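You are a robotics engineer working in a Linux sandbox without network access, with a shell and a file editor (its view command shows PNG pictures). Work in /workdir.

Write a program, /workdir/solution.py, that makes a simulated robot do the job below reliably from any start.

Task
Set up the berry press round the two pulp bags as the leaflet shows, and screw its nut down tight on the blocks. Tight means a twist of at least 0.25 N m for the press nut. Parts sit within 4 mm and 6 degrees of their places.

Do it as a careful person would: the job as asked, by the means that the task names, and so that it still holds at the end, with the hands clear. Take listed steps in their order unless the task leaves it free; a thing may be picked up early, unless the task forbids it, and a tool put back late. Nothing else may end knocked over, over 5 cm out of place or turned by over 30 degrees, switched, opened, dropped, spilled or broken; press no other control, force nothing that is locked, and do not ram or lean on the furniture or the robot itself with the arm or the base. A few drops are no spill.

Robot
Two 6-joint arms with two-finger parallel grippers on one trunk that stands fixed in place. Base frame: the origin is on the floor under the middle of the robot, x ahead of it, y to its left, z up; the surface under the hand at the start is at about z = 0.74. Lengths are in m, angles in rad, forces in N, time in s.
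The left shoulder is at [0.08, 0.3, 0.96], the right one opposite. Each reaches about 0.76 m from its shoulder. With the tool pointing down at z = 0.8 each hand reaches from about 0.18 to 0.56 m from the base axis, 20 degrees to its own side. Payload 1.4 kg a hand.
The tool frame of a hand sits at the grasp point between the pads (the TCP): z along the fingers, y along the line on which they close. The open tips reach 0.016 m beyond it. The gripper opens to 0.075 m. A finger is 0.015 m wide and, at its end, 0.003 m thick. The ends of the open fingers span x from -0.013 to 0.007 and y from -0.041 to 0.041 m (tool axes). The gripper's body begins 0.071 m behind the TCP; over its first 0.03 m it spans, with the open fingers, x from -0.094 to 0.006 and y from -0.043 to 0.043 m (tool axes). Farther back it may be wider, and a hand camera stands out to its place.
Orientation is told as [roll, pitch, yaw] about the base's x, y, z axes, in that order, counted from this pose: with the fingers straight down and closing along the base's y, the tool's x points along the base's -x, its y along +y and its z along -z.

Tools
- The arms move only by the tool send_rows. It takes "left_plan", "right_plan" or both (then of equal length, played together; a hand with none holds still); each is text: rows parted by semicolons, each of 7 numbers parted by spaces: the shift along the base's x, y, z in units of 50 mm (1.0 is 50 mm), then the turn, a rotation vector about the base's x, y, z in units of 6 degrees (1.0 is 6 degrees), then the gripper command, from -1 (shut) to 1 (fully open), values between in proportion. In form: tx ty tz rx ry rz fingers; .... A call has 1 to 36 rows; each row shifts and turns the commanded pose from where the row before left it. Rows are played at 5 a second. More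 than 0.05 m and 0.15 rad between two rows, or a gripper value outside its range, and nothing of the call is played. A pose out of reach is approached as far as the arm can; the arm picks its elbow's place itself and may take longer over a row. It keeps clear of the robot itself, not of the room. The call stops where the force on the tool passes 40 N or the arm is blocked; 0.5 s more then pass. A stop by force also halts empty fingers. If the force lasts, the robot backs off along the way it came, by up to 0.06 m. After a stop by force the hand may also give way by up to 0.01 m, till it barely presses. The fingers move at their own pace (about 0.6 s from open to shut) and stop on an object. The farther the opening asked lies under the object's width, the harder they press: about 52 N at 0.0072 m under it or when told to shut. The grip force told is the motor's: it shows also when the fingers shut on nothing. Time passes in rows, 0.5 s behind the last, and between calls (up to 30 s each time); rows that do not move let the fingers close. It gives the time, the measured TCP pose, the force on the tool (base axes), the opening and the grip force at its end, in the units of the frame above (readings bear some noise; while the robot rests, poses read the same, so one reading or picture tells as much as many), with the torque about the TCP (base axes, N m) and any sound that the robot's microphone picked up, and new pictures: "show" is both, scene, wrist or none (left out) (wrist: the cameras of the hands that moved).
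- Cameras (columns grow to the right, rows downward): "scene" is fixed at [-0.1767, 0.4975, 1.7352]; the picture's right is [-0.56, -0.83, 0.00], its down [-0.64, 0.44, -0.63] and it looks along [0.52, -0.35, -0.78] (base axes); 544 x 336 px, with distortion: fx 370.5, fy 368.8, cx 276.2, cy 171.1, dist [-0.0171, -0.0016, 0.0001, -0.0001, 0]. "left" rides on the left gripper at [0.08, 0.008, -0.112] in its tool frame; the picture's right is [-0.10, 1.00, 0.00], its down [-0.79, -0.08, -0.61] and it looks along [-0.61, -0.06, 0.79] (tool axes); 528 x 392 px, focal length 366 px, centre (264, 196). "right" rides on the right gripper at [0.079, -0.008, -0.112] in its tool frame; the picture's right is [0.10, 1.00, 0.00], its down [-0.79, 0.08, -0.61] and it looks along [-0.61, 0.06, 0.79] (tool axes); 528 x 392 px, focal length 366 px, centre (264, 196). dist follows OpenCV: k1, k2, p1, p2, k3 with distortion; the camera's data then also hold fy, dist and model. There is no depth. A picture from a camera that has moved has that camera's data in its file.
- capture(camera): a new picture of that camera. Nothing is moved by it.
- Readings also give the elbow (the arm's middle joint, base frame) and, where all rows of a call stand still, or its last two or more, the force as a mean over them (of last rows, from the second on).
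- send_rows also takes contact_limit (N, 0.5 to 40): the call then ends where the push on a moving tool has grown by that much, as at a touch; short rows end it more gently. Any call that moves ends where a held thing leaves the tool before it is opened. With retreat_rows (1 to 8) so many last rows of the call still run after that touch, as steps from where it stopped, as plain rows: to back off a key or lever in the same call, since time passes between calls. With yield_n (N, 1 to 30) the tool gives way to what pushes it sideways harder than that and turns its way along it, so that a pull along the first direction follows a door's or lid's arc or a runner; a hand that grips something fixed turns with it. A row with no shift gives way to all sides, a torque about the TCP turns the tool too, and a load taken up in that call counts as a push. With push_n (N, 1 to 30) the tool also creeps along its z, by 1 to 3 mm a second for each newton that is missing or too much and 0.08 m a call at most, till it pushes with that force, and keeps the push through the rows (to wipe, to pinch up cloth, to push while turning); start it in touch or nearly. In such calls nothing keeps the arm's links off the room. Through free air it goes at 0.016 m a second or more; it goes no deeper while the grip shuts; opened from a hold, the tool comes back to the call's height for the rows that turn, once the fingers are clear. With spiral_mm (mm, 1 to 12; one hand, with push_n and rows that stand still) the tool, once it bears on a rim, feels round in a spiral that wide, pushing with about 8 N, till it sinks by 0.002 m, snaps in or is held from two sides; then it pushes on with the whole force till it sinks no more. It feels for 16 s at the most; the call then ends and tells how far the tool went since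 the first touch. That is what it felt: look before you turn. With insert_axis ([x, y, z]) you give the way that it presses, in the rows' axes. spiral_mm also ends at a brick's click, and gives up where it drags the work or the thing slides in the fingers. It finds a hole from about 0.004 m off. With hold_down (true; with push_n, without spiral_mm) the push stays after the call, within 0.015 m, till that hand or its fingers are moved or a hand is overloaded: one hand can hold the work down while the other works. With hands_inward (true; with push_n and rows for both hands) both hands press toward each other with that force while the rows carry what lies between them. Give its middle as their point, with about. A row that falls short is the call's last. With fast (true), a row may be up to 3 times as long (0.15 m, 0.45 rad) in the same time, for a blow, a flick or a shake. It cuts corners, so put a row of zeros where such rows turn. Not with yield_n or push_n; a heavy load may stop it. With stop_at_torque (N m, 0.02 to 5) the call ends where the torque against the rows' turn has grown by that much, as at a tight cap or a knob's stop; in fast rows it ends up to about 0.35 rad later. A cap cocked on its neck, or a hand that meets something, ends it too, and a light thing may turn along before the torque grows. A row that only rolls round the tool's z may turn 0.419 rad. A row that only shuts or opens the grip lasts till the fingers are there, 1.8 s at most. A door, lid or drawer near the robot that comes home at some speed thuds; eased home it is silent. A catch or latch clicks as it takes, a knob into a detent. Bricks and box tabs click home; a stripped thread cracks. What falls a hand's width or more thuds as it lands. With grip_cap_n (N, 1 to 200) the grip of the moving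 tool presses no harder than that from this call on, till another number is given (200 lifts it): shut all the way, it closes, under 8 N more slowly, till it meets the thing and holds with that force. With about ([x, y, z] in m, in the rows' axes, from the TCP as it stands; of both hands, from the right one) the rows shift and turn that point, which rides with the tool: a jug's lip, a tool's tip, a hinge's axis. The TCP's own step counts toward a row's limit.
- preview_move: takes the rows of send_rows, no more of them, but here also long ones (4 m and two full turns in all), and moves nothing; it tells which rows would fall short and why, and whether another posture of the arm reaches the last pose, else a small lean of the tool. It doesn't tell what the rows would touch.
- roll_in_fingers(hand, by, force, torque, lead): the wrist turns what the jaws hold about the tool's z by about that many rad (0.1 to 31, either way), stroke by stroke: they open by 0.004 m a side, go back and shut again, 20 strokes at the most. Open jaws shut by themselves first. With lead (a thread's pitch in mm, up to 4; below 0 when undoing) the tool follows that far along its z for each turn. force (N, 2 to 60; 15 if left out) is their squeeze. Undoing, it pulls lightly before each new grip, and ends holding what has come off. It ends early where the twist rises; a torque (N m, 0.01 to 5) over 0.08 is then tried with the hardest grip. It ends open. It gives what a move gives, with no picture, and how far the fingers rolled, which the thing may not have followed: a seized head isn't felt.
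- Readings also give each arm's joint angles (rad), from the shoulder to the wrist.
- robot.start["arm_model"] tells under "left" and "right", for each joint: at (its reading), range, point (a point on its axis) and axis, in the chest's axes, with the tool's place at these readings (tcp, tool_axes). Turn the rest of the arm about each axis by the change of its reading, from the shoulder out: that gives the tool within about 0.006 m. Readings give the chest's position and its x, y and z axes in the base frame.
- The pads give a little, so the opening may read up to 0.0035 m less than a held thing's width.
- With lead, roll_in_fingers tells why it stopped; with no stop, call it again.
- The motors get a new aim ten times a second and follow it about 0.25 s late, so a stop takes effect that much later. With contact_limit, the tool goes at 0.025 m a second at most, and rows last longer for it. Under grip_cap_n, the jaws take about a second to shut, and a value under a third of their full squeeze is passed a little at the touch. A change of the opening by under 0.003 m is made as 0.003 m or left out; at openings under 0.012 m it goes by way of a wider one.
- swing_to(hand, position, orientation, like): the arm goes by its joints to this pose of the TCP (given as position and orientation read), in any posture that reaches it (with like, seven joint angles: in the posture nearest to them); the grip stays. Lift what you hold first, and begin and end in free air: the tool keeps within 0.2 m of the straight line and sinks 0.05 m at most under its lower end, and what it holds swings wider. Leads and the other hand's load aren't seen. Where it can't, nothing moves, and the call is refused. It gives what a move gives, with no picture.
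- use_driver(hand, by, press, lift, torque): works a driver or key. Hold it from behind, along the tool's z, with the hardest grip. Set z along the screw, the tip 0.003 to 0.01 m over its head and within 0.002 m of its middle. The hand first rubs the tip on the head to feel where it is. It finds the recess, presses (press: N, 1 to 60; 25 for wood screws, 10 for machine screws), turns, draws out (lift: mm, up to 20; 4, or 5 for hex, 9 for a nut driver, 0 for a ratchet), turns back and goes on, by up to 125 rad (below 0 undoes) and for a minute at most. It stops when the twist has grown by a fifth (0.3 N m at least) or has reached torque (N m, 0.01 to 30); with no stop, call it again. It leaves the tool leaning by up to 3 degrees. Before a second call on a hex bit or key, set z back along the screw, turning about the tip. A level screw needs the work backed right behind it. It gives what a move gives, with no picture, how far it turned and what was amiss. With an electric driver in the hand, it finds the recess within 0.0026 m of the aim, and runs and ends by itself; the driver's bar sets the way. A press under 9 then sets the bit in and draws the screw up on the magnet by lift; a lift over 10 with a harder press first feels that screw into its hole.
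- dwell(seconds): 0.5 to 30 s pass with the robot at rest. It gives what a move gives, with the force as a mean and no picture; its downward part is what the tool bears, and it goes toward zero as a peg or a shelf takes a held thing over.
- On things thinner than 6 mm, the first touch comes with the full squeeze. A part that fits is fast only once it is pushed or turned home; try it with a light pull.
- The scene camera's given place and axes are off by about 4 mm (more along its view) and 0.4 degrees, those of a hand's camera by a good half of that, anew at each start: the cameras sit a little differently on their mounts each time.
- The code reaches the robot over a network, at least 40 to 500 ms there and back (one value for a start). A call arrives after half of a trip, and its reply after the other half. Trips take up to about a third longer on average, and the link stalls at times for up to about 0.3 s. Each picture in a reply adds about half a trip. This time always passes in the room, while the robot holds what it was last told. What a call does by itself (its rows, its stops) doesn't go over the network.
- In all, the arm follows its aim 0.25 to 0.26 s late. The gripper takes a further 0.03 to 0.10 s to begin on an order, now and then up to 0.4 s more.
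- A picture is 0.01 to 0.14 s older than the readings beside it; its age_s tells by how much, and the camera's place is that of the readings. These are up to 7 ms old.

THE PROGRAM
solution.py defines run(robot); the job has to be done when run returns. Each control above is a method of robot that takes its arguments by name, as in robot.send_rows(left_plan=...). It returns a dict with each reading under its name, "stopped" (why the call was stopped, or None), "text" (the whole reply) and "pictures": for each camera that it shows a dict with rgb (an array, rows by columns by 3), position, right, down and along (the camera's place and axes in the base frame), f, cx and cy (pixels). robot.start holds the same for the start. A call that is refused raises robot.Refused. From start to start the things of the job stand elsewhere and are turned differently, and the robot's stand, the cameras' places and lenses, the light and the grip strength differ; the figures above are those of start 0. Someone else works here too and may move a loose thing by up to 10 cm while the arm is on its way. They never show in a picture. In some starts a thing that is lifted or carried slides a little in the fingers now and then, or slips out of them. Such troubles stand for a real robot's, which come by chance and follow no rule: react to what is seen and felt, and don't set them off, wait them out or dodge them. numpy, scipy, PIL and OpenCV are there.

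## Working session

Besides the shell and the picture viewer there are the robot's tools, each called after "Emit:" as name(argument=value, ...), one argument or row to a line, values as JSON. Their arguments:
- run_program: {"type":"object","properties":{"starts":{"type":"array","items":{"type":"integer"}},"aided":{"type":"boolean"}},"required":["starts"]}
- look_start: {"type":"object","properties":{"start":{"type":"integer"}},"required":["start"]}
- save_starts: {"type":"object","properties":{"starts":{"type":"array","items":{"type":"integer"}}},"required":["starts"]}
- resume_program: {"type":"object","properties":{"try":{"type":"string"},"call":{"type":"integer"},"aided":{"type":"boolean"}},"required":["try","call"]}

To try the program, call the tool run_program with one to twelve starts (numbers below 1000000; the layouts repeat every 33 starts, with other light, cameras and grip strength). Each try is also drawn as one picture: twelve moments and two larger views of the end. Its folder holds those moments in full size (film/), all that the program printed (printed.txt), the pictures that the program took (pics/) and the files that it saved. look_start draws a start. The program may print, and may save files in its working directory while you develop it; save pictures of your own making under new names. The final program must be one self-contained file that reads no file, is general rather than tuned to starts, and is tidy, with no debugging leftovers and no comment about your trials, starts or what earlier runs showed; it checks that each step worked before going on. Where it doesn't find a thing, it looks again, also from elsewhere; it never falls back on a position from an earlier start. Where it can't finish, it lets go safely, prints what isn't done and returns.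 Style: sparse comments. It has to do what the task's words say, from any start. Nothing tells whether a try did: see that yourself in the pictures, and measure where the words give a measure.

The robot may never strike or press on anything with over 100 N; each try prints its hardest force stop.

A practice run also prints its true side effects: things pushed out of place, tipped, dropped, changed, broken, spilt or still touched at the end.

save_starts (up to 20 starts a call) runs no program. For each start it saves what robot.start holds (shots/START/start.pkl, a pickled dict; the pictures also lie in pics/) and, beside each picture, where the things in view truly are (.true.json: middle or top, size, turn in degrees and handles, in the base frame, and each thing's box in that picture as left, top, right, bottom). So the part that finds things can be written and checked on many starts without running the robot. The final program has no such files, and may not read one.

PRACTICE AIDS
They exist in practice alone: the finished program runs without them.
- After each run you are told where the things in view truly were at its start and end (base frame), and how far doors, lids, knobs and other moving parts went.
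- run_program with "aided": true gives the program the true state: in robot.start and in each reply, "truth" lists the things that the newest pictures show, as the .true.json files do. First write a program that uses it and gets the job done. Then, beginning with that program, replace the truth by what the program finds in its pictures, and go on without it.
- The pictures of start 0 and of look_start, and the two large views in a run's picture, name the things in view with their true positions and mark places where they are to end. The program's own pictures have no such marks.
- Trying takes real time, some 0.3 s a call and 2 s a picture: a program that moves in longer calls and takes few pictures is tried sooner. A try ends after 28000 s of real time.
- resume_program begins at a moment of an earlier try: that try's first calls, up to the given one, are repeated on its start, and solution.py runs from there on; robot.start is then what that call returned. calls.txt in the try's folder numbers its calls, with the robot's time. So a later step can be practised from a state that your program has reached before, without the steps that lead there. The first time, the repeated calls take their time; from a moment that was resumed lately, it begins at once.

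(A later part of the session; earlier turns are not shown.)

```bash
cd /workdir; cat src/p92_job.py
```

```text
# ---------------------------------------------------------------- the job

# postures of the left arm, high over the table, from which the two cameras between them see all of it
TOUR = np.array([[0.2, -0.08, 1.71, 1.36, 1.75, 0.61], [-0.17, 0.09, 1.49, 1.37, 0.98, 1.44],
                 [-0.14, -0.21, 1.59, 1.32, 1.48, 1.72], [-0.46, 0.39, 0.99, 1.32, 1.54, 1.77],
                 [-0.42, 0.23, 1.27, 1.36, 1.72, 0.57], [-0.47, -0.11, 1.82, 1.31, 1.31, -1.43]])
PARTS = dict(leaflet=1, bag=2, half=2, holder=1, board=2, block=2, nut=1, staple=2)
GRIP_FORCE = dict(bag=42, half=45, staple=25, board=30, block=30, nut=40)
FIRST_LIMIT = dict(bag=0.65, half=0.6, staple=0.75, board=0.7, block=0.6, nut=0.8)
FRESH_GRIP = spread(1, (1.5, 1, 1.5))
SLIDE = spread((2, 0.3, 2), (0.5, 3, 0.5))
# how a load may have slid: a factor on SLIDE, a swing about the pads in degrees, and the better fit that this asks for
SLIDES = [(0.02, 0, 0), (1, 0, 0.04), (16, 0, 0.1)] + [(9, swing, 0.16) for swing in (-100, -75, -50, -25, 25, 50, 75, 100)]
LET_GO = spread((2, 2, 1.2), (1.2, 1.2, 3))
JOSTLED = spread((0.7, 0.7, 0.1), (0.1, 0.1, 0.7))
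TOUCH, TIGHTENING_FORCE = 24, 14.5
MOST_MOVES = dict(bag=20, half=16, staple=16, board=14, block=16, nut=12, stroke=50)


class Job:
    def __init__(self, robot):
        self.driver = Driver(robot)
        self.arms = self.driver.arms
        self.scene = Scene(self.arms)
        self.planner = Planner(self.scene)
        self.hints = {kind: [] for kind in PARTS}
        self.close_ups, self.fumbles, self.cranking, self.tight = [], 0, None, False

    def other(self, arm):
        return self.arms[arm is self.arms[0]]

    # ------------------------------------------------------------ moving

    def follow(self, arm, corners, pace, look=False, origin=None, **options):
        reply = self.driver.play({arm: self.driver.paced(arm, corners, pace, origin)}, 3, look=look, **options)
        if arm.load and arm.opening < 0.003:
            self.lose(arm.load, f"slipped from the {arm.side} hand")
        if reply["halted"]:
            raise Setback(f"the {arm.side} arm was stopped")
        return reply["shots"]

    def travel(self, arm, goal, look=False):
        if arm.slack(goal) < -0.06:
            raise Setback(f"the {arm.side} arm can't reach")
        for attempt in range(3):
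            corners = self.planner.route(arm, goal)
            if corners is not None:
                return self.follow(arm, corners, 0.022 if arm.load else 0.03, look)
            if attempt < 2:
                self.get_clear(arm)
            if attempt == 0 and np.abs(goal - arm.own(TOUR[0])).max() > 0.1:
                self.park(self.other(arm))
        raise Setback(f"the {arm.side} arm has no clear way")

    def park(self, arm):
        if np.abs(arm.q - arm.own(TOUR[0])).max() > 0.1:
            self.travel(arm, arm.own(TOUR[0]))

    def slide(self, arm, T, pace=0.01, look=False, **options):
        """Moves the hand in a straight line to its true pose T."""
        q = arm.reach(between(arm.hand(), T, 5))[1:]
        if arm.slack(q).min() < -0.06:
            raise Setback(f"the {arm.side} arm can't reach")
        return self.follow(arm, q, pace, look, **options)

    def rise(self, arm, height=LIFT[2], look=False):
        return self.follow(arm, [arm.raised(arm.q, h) for h in np.linspace(0, height, 5)[1:]], 0.01, look)

    def get_clear(self, arm):
        self.follow(arm, self.planner.way_out(arm), 0.004, free=False)

    def settle(self, arm, T, within=0.0015):
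        for tries in range(4):
            error = gap(arm.hand(), T)
            if tries > 1 and norm(error[:3]) > 0.007:
                raise Setback(f"the {arm.side} hand is blocked")
            if tries == 3 or norm(error[:3]) + 0.04 * norm(error[3:]) < within:
                break
            self.slide(arm, T, 0.005)

    # ------------------------------------------------------------ looking

    def see(self, shots):
        """Takes pictures into the estimate, and returns each thing's fit."""
        fits = [self.scene.observe(shot) for shot in shots]
        return {t: pooled([f[t] for f in fits]) for t in self.scene.things}

    def mind(self, arm, shots):
        """Follows the load. That it has slid in the fingers is believed only if it makes for a clearly better fit."""
        scene, thing, tries = self.scene, arm.load, []
        before, about = scene.state(), carried(thing.T[:3, 3])
        for doubt, swing, handicap in SLIDES:
            if swing and (tries[0][1].count < 40 or better(*tries[:3])[0] > 0.4):
                break
            scene.restore(before)
            scene.loosen(thing, doubt * about @ SLIDE @ about.T)
            thing.T = pose(turn(Y, swing * DEG)) @ thing.T
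            fit = self.see(shots)[thing]
            tries.append((fit.edges * min(fit.colour / 0.5, 1) - handicap * max(70 / (fit.count + 1), 1), fit, scene.state()))
            if not swing and (fit.count < 15 or fit.good and fit.edges > (0.5 if doubt >= 1 else 0.72)):
                break
        _, fit, state = better(*tries)
        scene.restore(state)
        if not fit.good and fit.count >= 40:
            raise Setback(f"the {thing.kind} has shifted in the {arm.side} hand")

    def lose(self, thing, why):
        self.forget(thing)
        raise Setback(f"the {thing.kind} {why}")

    def forget(self, thing):
        self.hints[thing.kind] = [thing.where()]
        if thing.holder:
            thing.holder.load = None
        self.scene.things.remove(thing)
        if thing.kind == "holder":
            self.scene.things = [t for t in self.scene.things if t.kind != "staple" or norm(t.middle() - thing.middle()) > 0.05]

    def watch(self, arm, thing, busy=None):
        q = self.planner.watching(arm, thing, busy)
        arm.asked = 0
        return [] if q is None else self.travel(arm, q, True)

    def tour(self, jitter):
        shots = []
        for arm in self.arms:
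            arm.asked = 0
            if self.scene.table is not None:
                self.park(arm)
        for q in TOUR + jitter * self.planner.rng.uniform(-1, 1, TOUR.shape) * (0.1, 0, 0, 0.1, 0.25, 0.25):
            paths = {arm: self.driver.paced(arm, [arm.own(q)], 0.035) for arm in self.arms}
            shots += self.driver.play(paths, 3, look=True)["shots"]
        return shots

    def missing(self):
        return [kind for kind, count in PARTS.items() for _ in range(count - len(self.scene.of(kind)))]

    def survey(self):
        """Looks the table over, drops the things that are no longer where they were, and finds all that is missing."""
        scene, shots, self.close_ups = self.scene, [], []
        for attempt in range(3):
            fresh, first = self.tour(attempt > 0), scene.table is None
            shots = fresh + shots[:12]
            if first:
                find_press(scene, shots)
                if not scene.things:
                    continue
            else:
                for thing in scene.things[1:]:
                    scene.loosen(thing, JOSTLED)
                fits = [scene.observe(shot) for shot in fresh]
                enclosed = scene.of("bag") * (not free_sides(scene, "half"))
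                for thing in scene.things[1:]:
                    doubt = sum(int(f[thing].bad) - int(f[thing].good) for f in fits)
                    if doubt > 0 and thing in scene.things and thing not in enclosed:
                        self.forget(thing)
            hull = Hull(scene, shots)
            scene.table = hull.table() if first else scene.table
            found = [self.find(shots, hull, kind, not first) for kind in self.missing()]
            if first:
                recalibrate(scene, shots)
            elif any(found):
                self.see(shots + self.close_ups)
            count_staves(scene, shots)
            if not self.missing() or attempt and not any(kind in PLACES for kind in self.missing()):
                return
        raise Setback("not found: " + ", ".join(self.missing() if scene.things else ["press"]))

    def find(self, shots, hull, kind, closely):
        """Adds a thing of this kind to the scene if there is one more of them."""
        scene, hints = self.scene, list(self.hints[kind])
        if kind == "staple":
            hints += [holder.T @ pose(p=(x * MM, 0, 4 * MM)) for holder in scene.of("holder") for x in SEATS]
        if kind in PLACES and self.hints[kind]:
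            hints += [place_of(scene, kind, side) for side in free_sides(scene, kind)]
        loaded = kind == "holder" and not scene.of("staple")
        best = guess_lying(scene, shots, hull, "loaded_holder" if loaded else kind, hints)
        if closely and kind in PLACES and best[0] < SURE + 0.05:
            lumps = Hull(scene, shots, step=0.008, count=(110, 188, 27)).lumps(kind, scene.table)
            for point in itertools.islice(lumps, 3):
                close_ups = self.look_at(point)
                best = better(best, guess_lying(scene, close_ups, hull, kind, hints))
                if best[0] < SURE + 0.1:
                    best = better(best, guess_tumbled(scene, shots, close_ups, kind, point))
                if best[0] > SURE:
                    break
        if best[1] is not None:
            hull.clear(SHAPES[kind], best[1])
            return scene.add(kind, *best[1:])

    def look_at(self, point):
        shots = []
        for arm in self.arms:
            for q in self.planner.lookouts(arm, point):
                shots += self.travel(arm, q, True)
            self.park(arm)
        self.see(shots)
        self.close_ups += shots
        return shots

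    # ------------------------------------------------------------ handling

    def approach(self, arm, thing, target, above=LIFT):
        """Brings the hand over a tool pose that goes with a thing, and makes sure that nothing there has been moved."""
        self.park(self.other(arm))
        self.scene.loosen(thing, spread((3, 3, 0), (0, 0, 2)))
        fits = self.see(self.travel(arm, arm.reach(shifted(target(), above)), True))
        if not fits[thing].good and not fits[thing].bad:
            fits[thing] = self.see(self.watch(self.other(arm), thing, arm.reach(target())))[thing]
        for near, fit in fits.items():
            loose = near.kind in GRIPS and not near.side and norm(near.middle() - thing.middle()) < 0.15
            if not fit.good if near is thing else loose and fit.gone:
                self.lose(near, "is not where it was")
        self.settle(arm, shifted(target(), above), 0.003)

    def pick(self, arm, thing, grip, width, above=LIFT):
        target = lambda: thing.T @ grip
        costs = self.planner.hold_costs(arm, thing, target()[None], width[None], [above])
        arm.asked = min(width + PICK_GAPS[costs.argmin()], WIDEST)
        self.approach(arm, thing, target, above)
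        shots = self.slide(arm, target(), 0.007, True, contact_limit=TOUCH)
        if norm(gap(arm.hand(), target())[:3]) > 0.008:
            raise Setback(f"the {arm.side} hand can't get down to the {thing.kind}")
        if self.see(shots)[thing].gone:
            self.lose(thing, "is not where it was")
        self.settle(arm, target(), 0.002)
        self.driver.jaws(arm, 0, 6, grip_cap_n=GRIP_FORCE[thing.kind])
        if abs(arm.opening - width) > 0.008 or arm.opening < 0.003:
            self.driver.jaws(arm, width + PICK_GAPS[-1], 4)
            self.lose(thing, "was not gripped")
        along_pads = gap(pose(), inv(target()) @ arm.hand()) * (1, 0, 1, 0, 1, 0)
        held = inv(grip @ nudged(pose(), along_pads))
        arm.load, self.fumbles, about = thing, 0, carried(held[:3, 3])
        self.scene.put(thing, held, about @ FRESH_GRIP @ about.T, arm)
        self.mind(arm, self.rise(arm, look=True))

    def suits(self, arm, site):
        """Whether the hand can bring its load to a site, as that sits in the fingers now."""
        q = arm.reach(site.where() @ inv(arm.load.T))[None]
        return arm.slack(q)[0] > -0.03 and self.planner.clearance(arm, q, arm.opening, [arm.load])[0] > self.planner.margin / 2

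    def put(self, arm, sites):
        """Sets the load down at the first of the sites, or at another if that suits the grip better."""
        thing, helper, watched = arm.load, self.other(arm), []
        target = lambda shift=0: shifted(site.where(), shift) @ inv(thing.T)
        both = lambda shots: shots + [self.driver.capture(helper) for _ in watched]
        for _ in range(3):
            site = self.planner.landing(arm, sites) or sites[0]
            self.mind(arm, self.travel(arm, arm.reach(target(site.entry[0])), True))
            if self.suits(arm, site):
                watched = self.watch(helper, thing, arm.reach(target(site.entry[-1])))
                if watched:
                    self.mind(arm, [self.driver.capture(arm)] + watched)
            if self.suits(arm, site):
                self.mind(arm, both(self.slide(arm, target(site.entry[-1]), look=True)))
            if self.suits(arm, site):
                break
        else:
            raise Setback(f"the {thing.kind} can't be put down with this grip")
        for allowed in (0.004, 0.006, 0.008):
            self.settle(arm, target(site.entry[-1]))
            self.mind(arm, both(self.slide(arm, target(), 0.005, True, free=False)))
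            error, height = gap(site.where(), thing.where()), gap(site.rest(), thing.where())[2]
            if (error[2] < allowed or thing.kind == "staple" and height < 0.016) and norm(error[3:]) < 7 * DEG:
                break
            self.mind(arm, both(self.slide(arm, target(site.entry[-1]), look=True)))
        else:
            raise Setback(f"the {thing.kind} doesn't go down")
        if norm(error[:2]) > 0.0015 and thing.kind != "staple":
            self.settle(arm, target())
        self.let_go(arm, nudged(site.rest(), gap(site.where(), thing.where()) * (1, 1, 0, 0, 0, 1)))
        for neighbour in self.scene.things:
            if neighbour.side:
                self.scene.loosen(neighbour, JOSTLED)
        fit = self.see(both(self.rise(arm, look=True)))[thing]
        if not fit.good or site.side and (fit.edges < 0.5 or misfit(self.scene, thing, site.side) > 0.6):
            self.scene.loosen(thing, LET_GO)
            if not any([self.see(self.watch(a, thing))[thing].good for a in (arm, helper)]) and not fit.good:
                self.lose(thing, "is not where it was put")

    def let_go(self, arm, T):
        thing, arm.load = arm.load, None
        self.scene.put(thing, T, LET_GO)
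        self.follow(arm, [arm.q], 0.01, free=False)
        self.driver.jaws(arm, arm.opening + RELEASE_GAP + 0.001, 3)

    def put_aside(self, arm):
        """Sets the load down out of the way: squarely if that can be done, else by feel."""
        thing, planner = arm.load, self.planner
        self.get_clear(arm)
        self.fumbles += 1
        if self.fumbles < 3:
            site = planner.landing(arm, stands_of(self.scene, thing.kind)) or planner.landing(arm, planner.spots(thing))
            if site:
                return self.put(arm, [site])
        plan = planner.unloading(arm, thing, [(0, inv(thing.T), arm.opening)])[1]
        if plan:
            self.travel(arm, arm.reach(shifted(plan[-1] @ inv(thing.T), LIFT)))
        if not planner.may_drop(thing):
            raise Setback(f"there is nowhere to put the {thing.kind} down")
        self.feel_down(arm)

    def feel_down(self, arm):
        drop = apply(arm.load.where(), arm.load.shape.verts)[:, 2].min() - TABLE
        self.driver.play({arm: self.driver.paced(arm, [arm.raised(arm.q, -drop)], 0.005)}, free=False, contact_limit=12)
        self.let_go(arm, arm.load.where())
        self.rise(arm)

    def set_upright(self, thing):
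        """Takes a thing that has tumbled and lets it go low over the table, so that it tips back onto its foot."""
        plan = self.planner.righting(thing)
        if plan:
            arm, grip, width, T = plan
            self.pick(arm, thing, grip, width, (thing.T @ grip)[:3, :3] @ BACK_OFF)
            self.mind(arm, self.travel(arm, arm.reach(shifted(T @ inv(thing.T), LIFT)), True))
            self.slide(arm, T @ inv(thing.T), 0.007, free=False)
            self.let_go(arm, thing.where())
            self.slide(arm, arm.hand() @ pose(p=BACK_OFF), 0.005, free=False)
            self.rise(arm)
        return bool(plan)

    def shove(self, thing):
        """Pushes or draws a thing that can't be gripped where it lies to a better place."""
        plan = self.planner.shove(thing)
        if plan:
            arm, tool, shift, on_top, outcome = plan
            touch, arm.asked = inv(thing.T) @ tool, 0
            self.approach(arm, thing, lambda: thing.T @ touch)
            self.slide(arm, shifted(thing.T @ touch, 0.004 * UP * on_top), 0.007, free=False)
            q = arm.reach(shifted(thing.T @ touch, np.linspace(0, 1, 9)[:, None] * shift))
            q += arm.give(q, TIP, DRAG_FORCE[thing.kind] * on_top)
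            self.follow(arm, q[:1], 0.005, free=False)
            self.follow(arm, q, 0.004, free=False, origin=q[0], contact_limit=TOUCH)
            self.slide(arm, shifted(arm.hand(), -0.006 * unit(shift) * (not on_top) + 0.01 * UP), free=False)
            self.rise(arm)
            thing.T = outcome
        return bool(plan)

    def review(self, kind):
        """Notes which parts of a kind sit in their places. A near miss passes once it has been tried again,
        and a part that others cover is seen too poorly to be judged closely."""
        covered = any(t.side for later in list(PLACES)[list(PLACES).index(kind) + 1:] for t in self.scene.of(later))
        for thing in self.scene.of(kind):
            side = min((1, -1)[:PARTS[kind]], key=lambda side: misfit(self.scene, thing, side))
            limit = 2.0 if covered else 1.0 if thing.side else min(FIRST_LIMIT[kind] + 0.15 * max(thing.tries - 1, 0), 1.0)
            thing.side = side if misfit(self.scene, thing, side) < limit else None

    def install(self, kind):
        """Makes one move toward filling the places of a kind of part."""
        scene, sides = self.scene, free_sides(self.scene, kind)
        if kind in RESTAGED and 1 in sides:
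            for thing in scene.of(kind):
                thing.side = None
        things = [t for t in scene.of(kind) if not t.side]
        astray = [(t, side) for t in things for side in sides if t.tries and misfit(scene, t, side) < 4]
        if astray:
            things, sides = [astray[0][0]], [astray[0][1]]
        sites = [s for side in sides[:2 if kind in HALF_ROUND else 1] for s in sites_of(scene, kind, side)]
        stands = stands_of(scene, kind)
        for self.planner.margin in MARGINS:
            move = self.planner.choose(things, sites, stands)
            if move:
                break
        if move:
            arm, thing, grip, site = move
            self.pick(arm, thing, GRIPS[kind].T[grip], GRIPS[kind].width[grip])
            others = sites_of(scene, kind, site.side, True) if site.side else stands
            self.put(arm, [site] + [s for s in others if norm(s.rest()[:3, 3] - site.rest()[:3, 3]) < 0.01])
            thing.tries += site.side is not None
        elif astray and misfit(scene, *astray[0]) < 1:
            things[0].side = sides[0]
        else:
            self.ready(things)
        self.review(kind)

    def ready(self, things):
        """Makes one of some things fit to be gripped, and looks for it again."""
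        for self.planner.margin, thing in itertools.product(MARGINS, things):
            lying = apply(thing.T, thing.shape.verts)[:, 2].min() < TABLE + 0.0025
            means = [self.shove] * bool(lying) + [self.set_upright]
            if any(move(thing) for move in means[::-1 if upset(thing.kind, thing.T[2, :3]) > 10 * DEG else 1]):
                self.forget(thing)
                return self.survey()
        raise Setback(f"no way to move a {things[0].kind} was found")

    # ------------------------------------------------------------ the nut

    def play(self, nut):
        """How far the nut still is above the blocks."""
        return nut.T[2, 3] - max(block.T[2, 3] for block in self.scene.of("block")) - BLOCK_HEIGHT * MM

    def stroke(self, nut, hard):
        """Pushes a handle round with the shut fingertips. Returns whether the nut held against the push."""
        plan = self.planner.stroke(nut, hard, self.cranking)
        if plan is None:
            raise Setback("the nut's handles can't be reached")
        arm, R, start, touch, end = plan
        self.cranking, centre, radius = arm, nut.T[:3, 3], CRANK[0]
        tool = lambda a, ahead=0: pose(R, apply(flat(*centre, a), CRANK - ahead * Y) - R @ TIP)
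        tip = lambda near: near + wrap(azimuth(apply(arm.hand(), TIP) - centre) - near)
        self.park(self.other(arm))
        arm.asked = 0
        self.travel(arm, arm.reach(shifted(tool(start), CRANK_LIFT)))
        free = max(end, touch - max(self.play(nut) - 1.2 * MM, 0) / PITCH * 2 * math.pi)
        self.slide(arm, tool(start))
        self.follow(arm, arm.reach(tool(np.linspace(start, free, 16))), 0.008, free=False)
        now, ahead, held = tip(free), 0.009, False
        while free > end and not held and (now > end or ahead > 0.009) and now > end - 30 * DEG:
            reply = self.driver.play({arm: arm.reach(tool(now, ahead))[None]}, 3, free=False)
            before, now = now, tip(now)
            force = np.dot(reply.get(arm.side + "_mean force", reply[arm.side + "_contact_force"]), turn(UP, now) @ Y)
            stalled = (before - now) * radius < 0.005
            held = reply["halted"] or stalled and (not hard or ahead > 0.055 or ahead > 0.03 and force > TIGHTENING_FORCE)
            ahead = ahead + 0.004 if stalled else max(ahead - 0.004, 0.009)
        turned = max(touch - now, 0)
        nut.T = shifted(nut.T @ flat(0, 0, 0, -turned), -turned / (2 * math.pi) * PITCH * UP)
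        self.scene.loosen(nut, spread((0.2, 0.2, 0.5), (0.2, 0.2, 8)))
        self.slide(arm, tool(now + 10 * DEG), free=False)
        if not self.see(self.rise(arm, CRANK_LIFT[2], True))[nut].good:
            self.lose(nut, "is not seen on the spindle")
        return held

    def screw_down(self):
        nut = self.scene.of("nut")[0]
        if self.stroke(nut, False) and self.stroke(nut, True):
            if self.play(nut) > 0.002:
                raise Setback("the nut sticks before it reaches the blocks")
            self.tight = True

    # ------------------------------------------------------------ the whole

    def recover(self):
        """Puts down what is held, lifts the hands clear and takes a fresh look."""
        for arm in self.arms:
            arm.bias = np.zeros(6)
            if arm.load:
                self.put_aside(arm)
            for _ in range(4):
                if self.scene.table is not None and arm.hand()[2, 3] < TABLE + 0.12:
                    self.get_clear(arm)
        self.survey()

    def work(self):
        setbacks, moves, unsure = [], [], True
        while all(moves.count(move) < MOST_MOVES[move] for move in moves):
            try:
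                if unsure:
                    self.recover()
                    for kind in PLACES:
                        self.review(kind)
                unsure, kinds = False, [kind for kind in PLACES if free_sides(self.scene, kind)]
                moves.append(kinds[0] if kinds else "stroke")
                if kinds:
                    self.install(kinds[0])
                elif not self.tight:
                    self.screw_down()
                else:
                    return
            except (Setback, ValueError) as setback:
                print(f"Setback: {setback}.")
                setbacks, unsure = setbacks + [str(setback)], True
                for arm in self.arms:
                    self.planner.shunned[arm].append(arm.hand())
                if len(setbacks) > 20 or setbacks[-3:] == setbacks[-1:] * 3 and setbacks[-1].startswith("no"):
                    return

    def withdraw(self):
        for arm in self.arms:
            try:
                if arm.load:
                    self.feel_down(arm)
                if self.scene.things:
                    self.park(arm)
            except (Setback, ValueError) as setback:
                print(f"Setback: {setback}.")

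    def report(self):
        left = {kind: len(free_sides(self.scene, kind)) for kind in PLACES}
        undone = [f"{kind} not in place ({count} of {PARTS[kind]})" for kind, count in left.items() if count]
        undone += ["nut not tight"] * (not self.tight)
        print("Not done: " + "; ".join(undone) + "." if undone else "The press is set up and its nut is tight.")


def run(robot):
    job = Job(robot)
    job.work()
    job.withdraw()
    job.report()
```

```bash
cd /workdir; cat src/p90_plan.py | sed -n '/def touches/,$p'; sed -n 1,60p src/p90_plan.py
```

```text
    def touches(self, thing):
        """Where a fingertip can push a thing's side or draw its top along without tipping it: points, normals, directions."""
        T = thing.where()
        P, N, _ = thing.shape.cloud(0.006)
        P, N, middle = apply(T, P), N @ T[:3, :3].T, apply(T, thing.shape.balance)
        base = cv2.convexHull(np.float32(P[P[:, 2] < P[:, 2].min() + 0.002, :2]))
        top = P[(N[:, 2] > 0.9) & (P[:, 2] > P[:, 2].max() - 0.002)]
        within = lambda outline, point, margin=0: cv2.pointPolygonTest(outline, tuple(point[:2]), True) > margin
        if len(top) > 3:
            outline, centre = cv2.convexHull(np.float32(top[:, :2])), top.mean(0)
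            long = np.linalg.svd(top - centre, full_matrices=False)[2][0]
            aside = ((top - centre) @ long).max() - 0.016
            ways = turn(UP, np.arange(0, 360, 15) * DEG) @ X
            foot = min((arm.foot for arm in self.scene.arms), key=lambda foot: norm(foot - centre))
            starts = [centre + along * long for along in ((0, -aside, aside) if aside > 0.01 else (0,))]
            inward = 0.008 * unit((foot - centre) * (1, 1, 0))
            starts += [start + inward for start in starts if norm((centre - foot)[:2]) > DRAG_REACH - 0.03]
            for way, start in itertools.product(ways, starts):
                points = [start - back * way for back in np.arange(0, 0.04, 0.002)]
                firm = [point for point in points if within(outline, point, 0.004) and norm((point - foot)[:2]) < DRAG_REACH
                        and within(base, 0.8 * point + 0.2 * middle + SLIDING_FRICTION * (point[2] - TABLE) * way)]
                yield from ((point, UP, way) for point in firm[:1])
        sides = np.flatnonzero((np.abs(N[:, 2]) < 0.2) & (np.abs(P[:, 2] - min(TABLE + 0.02, P[:, 2].max() - 0.003)) < 0.004))
        for k, slant in itertools.product(self.rng.permutation(sides)[:40], (-20, 0, 20)):
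            if not within(base, P[k] + 0.012 * N[k]):
                yield P[k], N[k], turn(UP, slant * DEG) @ unit(N[k] * (-1, -1, 0))

    def slides(self, thing):
        """The clear poses that a thing takes as a fingertip moves it over the table, each with its touch and travel."""
        point, normal, way = map(np.array, zip(*self.touches(thing)))
        shape, obstacles, step = thing.shape, self.obstacles([thing]), 0.01
        T, live = np.repeat(thing.where()[None], len(point), 0), np.full(len(point), True)
        least = min(apart(shape, T[:1], obstacles, 0.02)[0] - 0.002, 0.012)
        span = np.where(normal[:, 2] > 0.9, 1, 0.55 * shape.radius)[:, None] ** 2
        for n in range(1, 21):
            middle = apply(T, shape.balance)
            lever = (point + (n - 1) * step * way - middle) * (1, 1, 0)
            shift = step * unit(span * way + lever * (lever * way).sum(1, keepdims=True))
            spin = np.cross(lever, shift) / span
            share = step / norm(shift + np.cross(spin, lever))[:, None]
            R = rot(spin * share) @ T[:, :3, :3]
            T = pose(R, middle + shift * share - R @ shape.balance)
            facing = (R @ thing.where()[:3, :3].T @ normal[..., None])[..., 0]
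            live &= ((facing[:, 2] > 0.9) | ((facing * shift).sum(1) < -0.75 * step)) & self.on_table(shape, T)
            live[live] = apart(shape, T[live], obstacles, 0.02) > least
            yield from ((T[k], point[k], normal[k], n * step * way[k]) for k in np.flatnonzero(live) if n % 2 == 0)

    def shove(self, thing):
        """How to bring a thing within reach: arm, first tool pose, its shift, whether it is on top, and the outcome."""
        slides, grips, arms = list(self.slides(thing)), GRIPS[thing.kind], self.scene.arms
        T = np.array([thing.where()] + [slide[0] for slide in slides])
        tools = T[:, None] @ grips.T[np.argsort(grips.cost * self.rng.random(len(grips.T)))[:80]]
        reach = np.min([self.reach_cost(arm, tools)[0] for arm in arms], 0)
        far = np.min([norm(apply(T, thing.shape.centre)[:, :2] - arm.foot[:2]) for arm in arms], 0)
        remote = 5 * np.minimum(np.sort(reach)[:, :20], 2).mean(1) + 10 * np.maximum(far - 0.5, 0)
        # a thing that is pushed may turn aside, which would take a far one out of reach
        risk = 8 * (far[0] > DRAG_REACH - 0.06)
        rough = remote[1:] + [6 * norm(shift) + risk * (normal[2] < 0.9) for _, _, normal, shift in slides]
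        rough -= 40 * apart(thing.shape, T[1:], self.obstacles([thing]), 0.04)
        best = np.inf, None
        for k in np.argsort(rough)[:150]:
            (end, point, normal, shift), options = slides[k], []
            if rough[k] > best[0] - 1.5:
                break
            on_top = normal[2] > 0.9
            for arm in arms:
                first = point + 0.016 * normal * (not on_top)
                points = np.linspace(first, point + shift, 6)
                tools = self.pokes(arm, points, (-30, -15, 0, 8, -8, 15, 30), (*range(12, 67, 6), 62), range(-120, 121, 30))
                # only a pad draws a thing along, and it touches only if the finger stands steeper than its back
                tools = tools[:, np.abs(tools[0, :, 2, 1]) < -1.05 * tools[0, :, 2, 2]] if on_top else tools
                cost, q = self.reach_cost(arm, tools)
                cost = cost.max(0) + 0.5 * (1 + tools[0, :, 2, 2]) + 50 * (point[2] - TABLE) * on_top
                pressed = q[0] + arm.give(q[0], TIP, min(0.4 * DRAG_FORCE[thing.kind], 90 * (point[2] - TABLE - 0.005)) * on_top)
                for postures, skip in ((q[:, 0], [thing] * int(on_top)), (np.concatenate([pressed, q[1, -1:]]), [thing])):
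                    ok = rough[k] + cost < best[0]
                    cost[ok] += self.tightness(arm, postures[:, ok], 0.0, skip)
                options.append((rough[k] + cost.min(), (arm, tools[0, cost.argmin()], point + shift - first, on_top, end)))
            cost, plan = cheaper(*options)
            if cost < best[0]:
                grip = min(self.grip_cost(arm, thing, at=end).min() for arm in arms)
                cost += 0.5 * min(grip, 12 if remote[k + 1] < remote[0] - 0.3 else np.inf)
                best = cheaper(best, (cost, plan))
        return best[1]


# ---------------------------------------------------------------- planning

LIFT, BACK_OFF = 0.042 * UP, -0.042 * UP
TIP = np.array([0.002, 0, 0.014])
HAND = np.insert(np.vstack([SHAPES[name].verts for name in ("finger_a", "palm", "left_camera")]), 3, 1, 1).T
PICK_GAPS, RELEASE_GAP = (0.02, 0.011), 0.008
MARGINS, ARM_GAP = (0.003, 0.0013), 0.025
SLIDING_FRICTION, DRAG_REACH = 0.7, 0.73
DRAG_FORCE = {kind: 5.5 + 2 * weight for kind, weight in WEIGHT.items()}
CRANK, CRANK_LIFT, TIP_LAG = np.array([0.044, 0, 0.016]), 0.028 * UP, 10 * DEG


def contacts(kind):
    """Where fingertips may hold a thing: place, height of the tips, closing direction, width (mm) and cost."""
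    if kind == "bag":
        for y, z in itertools.product(range(-32, 33, 8), (26, 34, 43)):
            outer = math.sqrt(62 ** 2 - max(abs(y) - 8, 0) ** 2)
            yield ((outer + 10) / 2, y, z), X, outer - 10, (y / 24) ** 2 + (z - 26) / 25 * (1 + (y / 16) ** 2)
    elif kind == "half":
        for a in STAVES * DEG:
            out = turn(UP, a) @ X
            yield 70.5 * out + 80.5 * UP, out, 8.6, a * a
    elif kind == "staple":
        for y, z in itertools.product(range(-12, 13, 3), (27, 32)):
            yield (0, y, z), X, 33.6, (y / 7) ** 2 + (z - 27) / 10
    elif kind == "board":
        for y, z in itertools.product(range(-30, 31, 10), (18, 23)):
            yield (34, y, z), X, 17.2, (y / 45) ** 2 + (z - 18) / 10
    elif kind == "block":
        for x, z in itertools.product(range(-45, 46, 9), (5, 11)):
            yield (x, 0, z), Y, 25.6, (x / 45) ** 2 + (z - 5) / 15
    elif kind == "nut":
        for a, z in itertools.product(range(-36, 37, 12), (10, 16)):
            yield (0, 0, z), turn(UP, a * DEG) @ Y, 33.8, (a / 50) ** 2 + (z - 10) / 15


def upright_grips(kind):
    """Tool poses that close on the contacts from above, at every tilt, with their widths and costs."""
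    tip = SHAPES["finger_a"].cloud(MM)[0]
    tip = tip[tip[:, 2] > -0.006] * (1, 0, 1)
    tilts = np.arange(-84, 85, 4 if kind == "staple" else 7)
    for (point, closing, width, cost), tilt, sign in itertools.product(contacts(kind), tilts, (1, -1)):
        y, z = sign * closing, turn(closing, tilt * DEG) @ -UP
        R = np.c_[np.cross(y, z), y, z]
        pad = tip @ R.T
        pad = pad[pad[:, 2] - pad[:, 2].min() < SHAPES[kind].hi[2] - point[2] * MM]
        place = np.multiply(point, MM) - np.r_[(pad.min(0) + pad.max(0))[:2] / 2, pad[:, 2].min()]
        if (np.abs(pad + place - SHAPES[kind].centre) < SHAPES[kind].hi - SHAPES[kind].centre).all(1).sum() > 80:
            yield pose(R, place), width * MM, cost + (tilt / 50) ** 2


def any_grips(kind):
    """Tool poses that pinch a thing between two facing surfaces, from any side, with their widths and costs."""
    shape, rng = SHAPES[kind], np.random.default_rng(0)
    P, N, _ = shape.cloud(shape.radius / 12)
    for i in rng.integers(len(P), size=6000):
        depth = (P[i] - P) @ N[i]
        aside = norm(P[i] - P - np.outer(depth, N[i]))
```

```bash
cd /workdir; cat src/p6_drive.py; cat src/p5_arm.py; cat dev/t31.py; cat dev/off.py
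```

```text
# ---------------------------------------------------------------- moving

WIDEST = 0.075
STICTION = np.array([1.4, 3.2, 1.5, 8.8, 8, 9.6]) * 1e-3


class Shot:
    """A wrist picture, with how both arms stood when it was taken."""

    def __init__(self, arm, view, arms):
        self.arm, self.view = arm, view
        self.stance = {a: (a.q.copy(), a.opening) for a in arms}
        self.eye = arm.eye(arm.q)


class Driver:
    """Plays joint paths as rows, leading each joint by what its friction takes away."""

    def __init__(self, robot):
        self.robot = robot
        self.arms = [Arm(robot.start, side) for side in SIDES]
        self.tone = {arm: table_tone(robot.start["pictures"][arm.side]["rgb"]) for arm in self.arms}

    def shot(self, arm, picture):
        tone = self.tone[arm]
        self.tone[arm] = tone + (table_tone(picture["rgb"], tone) - tone) * (0.4, 0.4, 1)
        arm.view = View(picture, self.tone[arm])
        return Shot(arm, arm.view, self.arms)

    def capture(self, arm):
        return self.shot(arm, self.robot.capture(camera=arm.side)["pictures"][arm.side])

    def paced(self, arm, corners, pace, origin=None):
        """Joint positions, one a row, from the origin (or where the arm is) through the corners, easing in and out."""
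        corners = np.vstack([arm.q if origin is None else origin, corners])
        fine = np.vstack([np.linspace(a, b, 8, endpoint=False) for a, b in zip(corners, corners[1:])] + [corners[-1]])
        tool = arm.forward(fine)[3]
        step = gap(tool[:-1], tool[1:])
        effort = np.max([norm(step[:, :3]), norm(step[:, 3:]) * 0.28, np.abs(np.diff(fine, axis=0)).max(1) * 0.28], 0)
        along = np.r_[0, np.cumsum(effort + 1e-9)]
        count = math.ceil(along[-1] / pace)
        speed = np.minimum(np.minimum(np.arange(count + 2), np.arange(count + 2)[::-1]) + 1, 3) if count > 2 else np.ones(count)
        at = np.cumsum(speed) / speed.sum() * along[-1]
        return np.array([np.interp(at, along, column) for column in fine.T]).T

    def play(self, paths, hold=2, free=True, look=False, **options):
        """Returns the reply, with "halted" telling whether the paths were cut short, and the pictures as "shots".

        What a free move misses by is learned: after a halt as an error in the commanded pose, else as the joints' bias.
        """
        length, commands, aims = max(map(len, paths.values())) + hold, {}, {}
        for arm, path in paths.items():
            before = np.vstack([[arm.q] * 4, path])[:len(path)]
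            lead = STICTION * np.tanh((path - before) / (0.55 * STICTION + 0.001)) - arm.bias - arm.sag(path)
            command = arm.limited(arm.inverse(arm.forward(path + lead)[3], LEAST_BEND + 0.005), 0.005)
            commands[arm], aims[arm] = command[np.minimum(np.arange(length), len(path) - 1)], command[-1] - lead[-1]
        reply = self.send(commands, look, **options)
        for arm, aim in aims.items():
            if free and not reply["halted"]:
                error = arm.q - aim
                arm.command = arm.command + arm.adrift * error
                arm.bias = np.clip(arm.bias + 0.5 * (1 - arm.adrift) * error, -0.03, 0.03)
                arm.adrift *= 0.6
        return reply

    def send(self, commands, look=False, **options):
        rows = {}
        for arm, command in commands.items():
            tool = arm.forward(np.vstack([arm.command, command]))[3]
            rows[arm] = gap(tool[:-1], tool[1:])
        split = np.max([np.ceil(np.maximum(norm(r[:, :3]) / 0.049, norm(r[:, 3:]) / 0.148) + 1e-9) for r in rows.values()], 0)
        for arm, r in rows.items():
            r = np.repeat(r / split[:, None], split.astype(int), 0) / np.repeat([0.05, 6 * DEG], 3)
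            rows[arm] = [" ".join("%.5f" % v for v in [*row, 2 * arm.asked / WIDEST - 1]) for row in r]
        for first in range(0, int(split.sum()), 36):
            plans = {arm.side + "_plan": ";".join(r[first:first + 36]) for arm, r in rows.items()}
            show = "wrist" if look and first + 36 >= split.sum() else "none"
            try:
                reply = dict(self.robot.send_rows(show=show, **plans, **options))
            except self.robot.Refused as refusal:
                raise Setback(f"a move was refused: {refusal}")
            reply["halted"] = bool(reply["stopped"]) or "out of reach" in reply["text"]
            if reply["halted"]:
                break
        for arm in self.arms:
            arm.update(reply)
        for arm, command in commands.items():
            arm.command, arm.adrift = (arm.q, 1.0) if reply["halted"] else (command[-1], arm.adrift)
        pictures = reply.get("pictures") or {}
        reply["shots"] = [self.shot(arm, pictures[arm.side]) if arm.side in pictures else self.capture(arm)
                          for arm in commands if look]
        return reply

    def jaws(self, arm, opening, rows=2, **options):
        arm.asked = min(opening, WIDEST)
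        return self.send({arm: np.array([arm.command] * rows)}, **options)


# ---------------------------------------------------------------- the arms

BASE, OFFSET, GAIN, SAG, TOOL, MOUNT, DRIFT = (slice(i, i + 6) for i in range(0, 42, 6))
CALIBRATION_SPREAD = np.r_[[3 * MM] * 3, [0.008] * 3, [0.012] * 6, [0.008] * 6, [0.02] * 6, [3 * MM] * 3, [0.04] * 3,
                           [2.5 * MM] * 3, [0.005] * 3, 0.001, 0.0015, 0.0015, 0.003, 0.003, 0.003]
LEAST_BEND = 0.27
STIFFNESS = np.array([330, 250, 250, 16.5, 16.5, 10])
WEIGHT = dict(bag=2.8, half=1.4, staple=0.4, board=0.5, block=0.4, nut=2.0)


class Arm:
    """Kinematics of one arm, as it reads itself and as it truly stands (by the calibration found so far)."""

    def __init__(self, start, side):
        model, joints = start["arm_model"][side], [0, 1, 3, 4, 5, 6]
        self.side, self.sign = side, 1 if side == "left" else -1
        self.limits, self.home = np.array(model["range"])[joints], np.array(model["at"])[joints]
        p, roll = np.array(model["point"])[joints], np.array(model["axis"][6])
        wrist = p[5] + roll * ((p[4] - p[5]) @ roll)
        self.foot = np.r_[p[0, :2], p[1, 2]] + start["chest position"]
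        self.lengths = norm(p[1, :2] - p[0, :2]), norm(p[2] - p[1]), norm(p[3] - p[2]), norm(wrist - p[3])
        self.straight = self.home[2] - math.acos(unit(p[2] - p[1]) @ unit(p[3] - p[2]))
        self.wrist = np.array(model["tool_axes"]) @ (wrist - model["tcp"])
        self.limits[2, 0], self.limits[4] = self.straight + LEAST_BEND, (0.25, math.pi - 0.25)
        self.calibration = np.zeros(42)
        self.update(start)
        self.camera = inv(self.read) @ camera_pose(start["pictures"][side])
        self.command, self.bias, self.adrift, self.asked = self.q.copy(), np.zeros(6), 0.0, self.opening
        self.load = self.view = None

    def own(self, q):
        """This arm's version of a posture given for the left arm."""
        return np.array(q) if self.sign > 0 else np.multiply(q, (-1, 1, 1, 1, -1, -1)) + (0, 0, 0, 0, math.pi, 0)

    def update(self, reply):
        R = Rotation.from_euler("xyz", reply[self.side + "_orientation"]).as_matrix() @ DOWN
        self.read = pose(R, reply[self.side + "_position"])
        self.q, self.opening = self.inverse(self.read), reply[self.side + "_opening"]

    def forward(self, q):
        """Poses of the upper arm, forearm, wrist and tool."""
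        q1, q2, q3, q4, q5, q6 = np.moveaxis(q, -1, 0)
        yaw = turn(UP, q1)
        upper, fore, wrist = (yaw @ turn(Y, a) for a in (q2, q2 + q3 - self.straight, q2 + q3 + q4 - math.pi))
        tool = wrist @ turn(X, math.pi / 2 - q5) @ turn(UP, -q6) @ DOWN
        steps = np.array([yaw[..., 0], upper[..., 2], fore[..., 2], -wrist[..., 2]])
        p = self.foot + np.cumsum((steps.T * self.lengths).T, 0)
        return np.array([pose(upper, p[0]), pose(fore, p[1]), pose(wrist, p[3]), pose(tool, p[3] - tool @ self.wrist)])

    def inverse(self, T, least_bend=0.0):
        out, upper, fore, drop = self.lengths
        w = apply(T, self.wrist) - self.foot
        q1 = np.arctan2(w[..., 1], w[..., 0])
        M = turn(UP, -q1) @ T[..., :3, :3] @ DOWN
        pitch = np.arctan2(M[..., 0, 2], M[..., 2, 2])
        r, z = norm(w[..., :2]) - out + drop * np.sin(pitch), w[..., 2] + drop * np.cos(pitch)
        bend = np.arccos(np.clip((r * r + z * z - upper ** 2 - fore ** 2) / (2 * upper * fore), -1, math.cos(least_bend)))
        q2, q3 = np.arctan2(r, z) - np.arctan2(fore * np.sin(bend), upper + fore * np.cos(bend)), bend + self.straight
        return np.stack([q1, q2, q3, pitch + math.pi - q2 - q3, np.arccos(np.clip(-M[..., 1, 2], -1, 1)),
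                         -np.arctan2(M[..., 1, 0], M[..., 1, 1])], -1)

    def misreading(self, q, c):
        upper, fore, wrist, tool = self.forward(q)
        weight = apply(tool, np.array([-0.044, 0, -0.08]))
        axes = (upper, 1), (fore, 1), (wrist, 1), (wrist, 0)
        lever = [np.cross(F[..., :3, k], weight - F[..., :3, 3])[..., 2] for F, k in axes]
        lever = np.stack([0 * lever[0]] + lever + [0.1 * tool[..., 2, 1]], -1)
        return c[..., OFFSET] + c[..., DRIFT] + c[..., GAIN] * (q - self.home) + c[..., SAG] * lever

    def ends(self, c):
        return nudged(pose(p=self.foot), c[..., BASE]) @ pose(p=-self.foot), nudged(pose(), c[..., TOOL])

    def links(self, q, c=None):
        c = self.calibration if c is None else c
        base, tool = self.ends(c)
        links = base @ self.forward(q + self.misreading(q, c))
        links[3] = links[3] @ tool
        return links

    def hand(self, q=None):
        return self.links(self.q if q is None else q)[3]

    def eye(self, q, c=None):
        c = self.calibration if c is None else c
        return self.links(q, c)[3] @ nudged(self.camera, c[..., MOUNT])

    def reach(self, T):
        """The joint readings at which the hand truly has pose T."""
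        base, tool = self.ends(self.calibration)
        q = self.inverse(inv(base) @ T @ inv(tool), 0.1)
        return q - self.misreading(q - self.misreading(q, self.calibration), self.calibration)

    def give(self, q, point, force):
        """How far the joints give way to a downward force at a point of the tool."""
        height = apply(self.forward(q[..., None, :] + np.vstack([np.zeros(6), np.eye(6) * 1e-5]))[3], point)[..., 2]
        return force * (height[..., :1] - height[..., 1:]) * 1e5 / STIFFNESS

    def sag(self, q):
        return self.give(q, apply(self.load.T, self.load.shape.centre), WEIGHT[self.load.kind]) if self.load else 0.0

    def slack(self, q):
        return np.minimum(q - self.limits[:, 0], self.limits[:, 1] - q).min(-1)

    def limited(self, q, slack=0.04):
        return np.clip(q, self.limits[:, 0] + slack, self.limits[:, 1] - slack)

    def raised(self, q, rise, pull=0.0, least_bend=LEAST_BEND + 0.04):
        """The posture with the hand that much higher and nearer to the shoulder, as far as the joints allow."""
        shift = rise * UP - pull * np.array([math.cos(q[0]), math.sin(q[0]), 0])
        return self.limited(self.inverse(shifted(self.forward(q)[3], shift), least_bend))

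    def bodies(self, q, opening):
        upper, fore, wrist, tool = self.links(q)
        finger = np.multiply.outer(opening / 2, Y)
        parts = [("finger_a", tool @ pose(p=finger)), ("finger_b", tool @ pose(p=-finger)), ("palm", tool),
                 (self.side + "_camera", tool), ("wrist", wrist), ("link", fore), ("link", upper)]
        return [(SHAPES[name], T) for name, T in parts]
exec(open('/workdir/dev/off.py').read())
for run,call in (('036_start176',253),):
  j=offline(run,call); sc,pl=j.scene,j.planner; G=GRIPS['block']
  t=max(sc.of('block'),key=lambda t:t.middle()[0]); T0=t.T
  for dx,dy in eval(sys.argv[1]):
    t.T=shifted(T0,np.array([dx,dy,0])*MM)
    for pl.margin in MARGINS:
        t0=time.time(); r=pl.shove(t)
        if r: break
    if not r: print(run,dx,dy,None,'%.0fs'%(time.time()-t0)); continue
    n=[int(np.isfinite(pl.grip_cost(a,t,at=r[4])).sum()) for a in j.arms]
    print(run,desc(t),pl.margin,'DRAG' if r[3] else 'PUSH',r[0].side,np.round(r[2][:2]*1e3),'tilt',tilt(r[1]),'end',np.round(apply(r[4],t.shape.centre)[:2]*1e3),int(yaw_of(r[4])/DEG),'grips',n,'slack %.2f'%r[0].slack(r[0].reach(r[1])),'%.0fs'%(time.time()-t0),flush=True)
exec(open('/workdir/dev/dbg.py').read())
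def offline(run, call):
    run=glob.glob('/workdir/runs/'+run+'*')[0]
    class R: pass
    r=R(); r.start=pickle.load(open(run+'/start.pkl','rb')); r.Refused=Exception
    os.makedirs('/tmp/off',exist_ok=True); os.chdir('/tmp/off')
    j=Dbg(r); j.load(run+'/st/%03d.pkl'%call,False); j.run=run; j.mot=pickle.load(open(run+'/mot.pkl','rb')); os.chdir('/workdir')
    for a in j.arms: j.driver.shot(a,r.start['pictures'][a.side])
    return j
def lows(j,arm,q,op):
    for (sh,T),n in zip(arm.bodies(q,op),'fa fb palm cam wrist fore upper'.split()):
        P=apply(T,sh.probes); near=min((sh2.distance(apply(inv(S),P),0.05).min(),k) for k,(sh2,S) in enumerate(j.planner.obstacles()))
        print(n,'low %.1f'%((P[:,2].min()-TABLE)*1e3),'near %.1f'%(near[0]*1e3),(j.scene.things+[None])[near[1]] and j.scene.things[near[1]].kind,end=' | ')
    print()
def stance(j,n):
    for m in j.mot:
        if m['n']<=n: j.arms[m['side']=='right'].q=m['q']
def shot_at(j,n,side,op=None):
    stance(j,n); arm=j.arms[side=='right']
    if op is not None: arm.opening=op
    pic=dict(pickle.load(open(j.run+'/start.pkl','rb'))['pictures'][side]); pic['rgb']=cv2.imread(j.run+'/ov/%03d_%s_raw.jpg'%(n,side))[...,::-1].copy()
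    j.driver.shot(arm,pic); j.driver.shot(arm,pic)
    return j.driver.shot(arm,pic)
def zoom(j,sh,t,z,size=440):
    u,v=sh.view.project(apply(inv(sh.arm.eye(sh.stance[sh.arm][0])),t.middle()))
    return cv2.getRectSubPix(picture(j.scene,sh,z),(size,size),(u*z,v*z))
```

```bash
cd /workdir; ls runs/045_start275; sed -n '214,282p' runs/045_start275/calls.txt | cut -c1-230; grep -n "SHOVE\|c21[3-9]\|c22[0-9]\|c23[0-5]\|c27[4-8]" runs/045_start275/printed.txt | head -70 | cut -c1-260
```

```text
calls.txt
film
film.png
log.txt
mot.pkl
ov
pics
printed.txt
solution.py
st
start.pkl
214 732.5 s send_rows
215 737.9 s send_rows
216 741.1 s send_rows
217 744.6 s send_rows
218 751.8 s send_rows
219 753.4 s send_rows
220 756.1 s send_rows
221 762.8 s send_rows
222 764.5 s send_rows
223 769.0 s send_rows
224 772.1 s send_rows
225 775.7 s send_rows
226 780.0 s send_rows
227 785.5 s send_rows
228 820.9 s send_rows
229 827.5 s send_rows
230 830.8 s send_rows
231 834.3 s send_rows
232 842.3 s send_rows
233 844.6 s send_rows
234 846.2 s send_rows
235 849.0 s send_rows
236 854.5 s send_rows
237 856.1 s send_rows
238 860.4 s send_rows
239 863.5 s send_rows
240 867.1 s send_rows
241 871.4 s send_rows
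242 876.9 s send_rows
243 912.9 s send_rows
244 919.5 s send_rows
245 921.4 s send_rows
246 924.4 s send_rows
247 928.0 s send_rows
248 935.9 s send_rows
249 938.7 s send_rows
250 940.3 s send_rows
251 943.0 s send_rows
252 948.5 s send_rows
253 950.1 s send_rows
254 954.7 s send_rows
255 957.8 s send_rows
256 961.4 s send_rows
257 965.7 s send_rows
258 971.2 s send_rows
259 1005.6 s send_rows
260 1012.1 s send_rows
261 1014.0 s send_rows
262 1017.0 s send_rows
263 1020.5 s send_rows
264 1028.5 s send_rows
265 1031.3 s send_rows
266 1032.8 s send_rows
267 1035.6 s send_rows
268 1041.1 s send_rows
269 1042.7 s send_rows
270 1047.0 s send_rows
271 1050.2 s send_rows
272 1053.7 s send_rows
273 1058.1 s send_rows
274 1063.6 s send_rows
275 1098.5 s send_rows
276 1105.3 s send_rows
277 1107.2 s send_rows
278 1108.9 s send_rows
279 1113.1 s send_rows
280 1117.1 s send_rows
281 1123.0 s send_rows
282 1124.6 s send_rows
```

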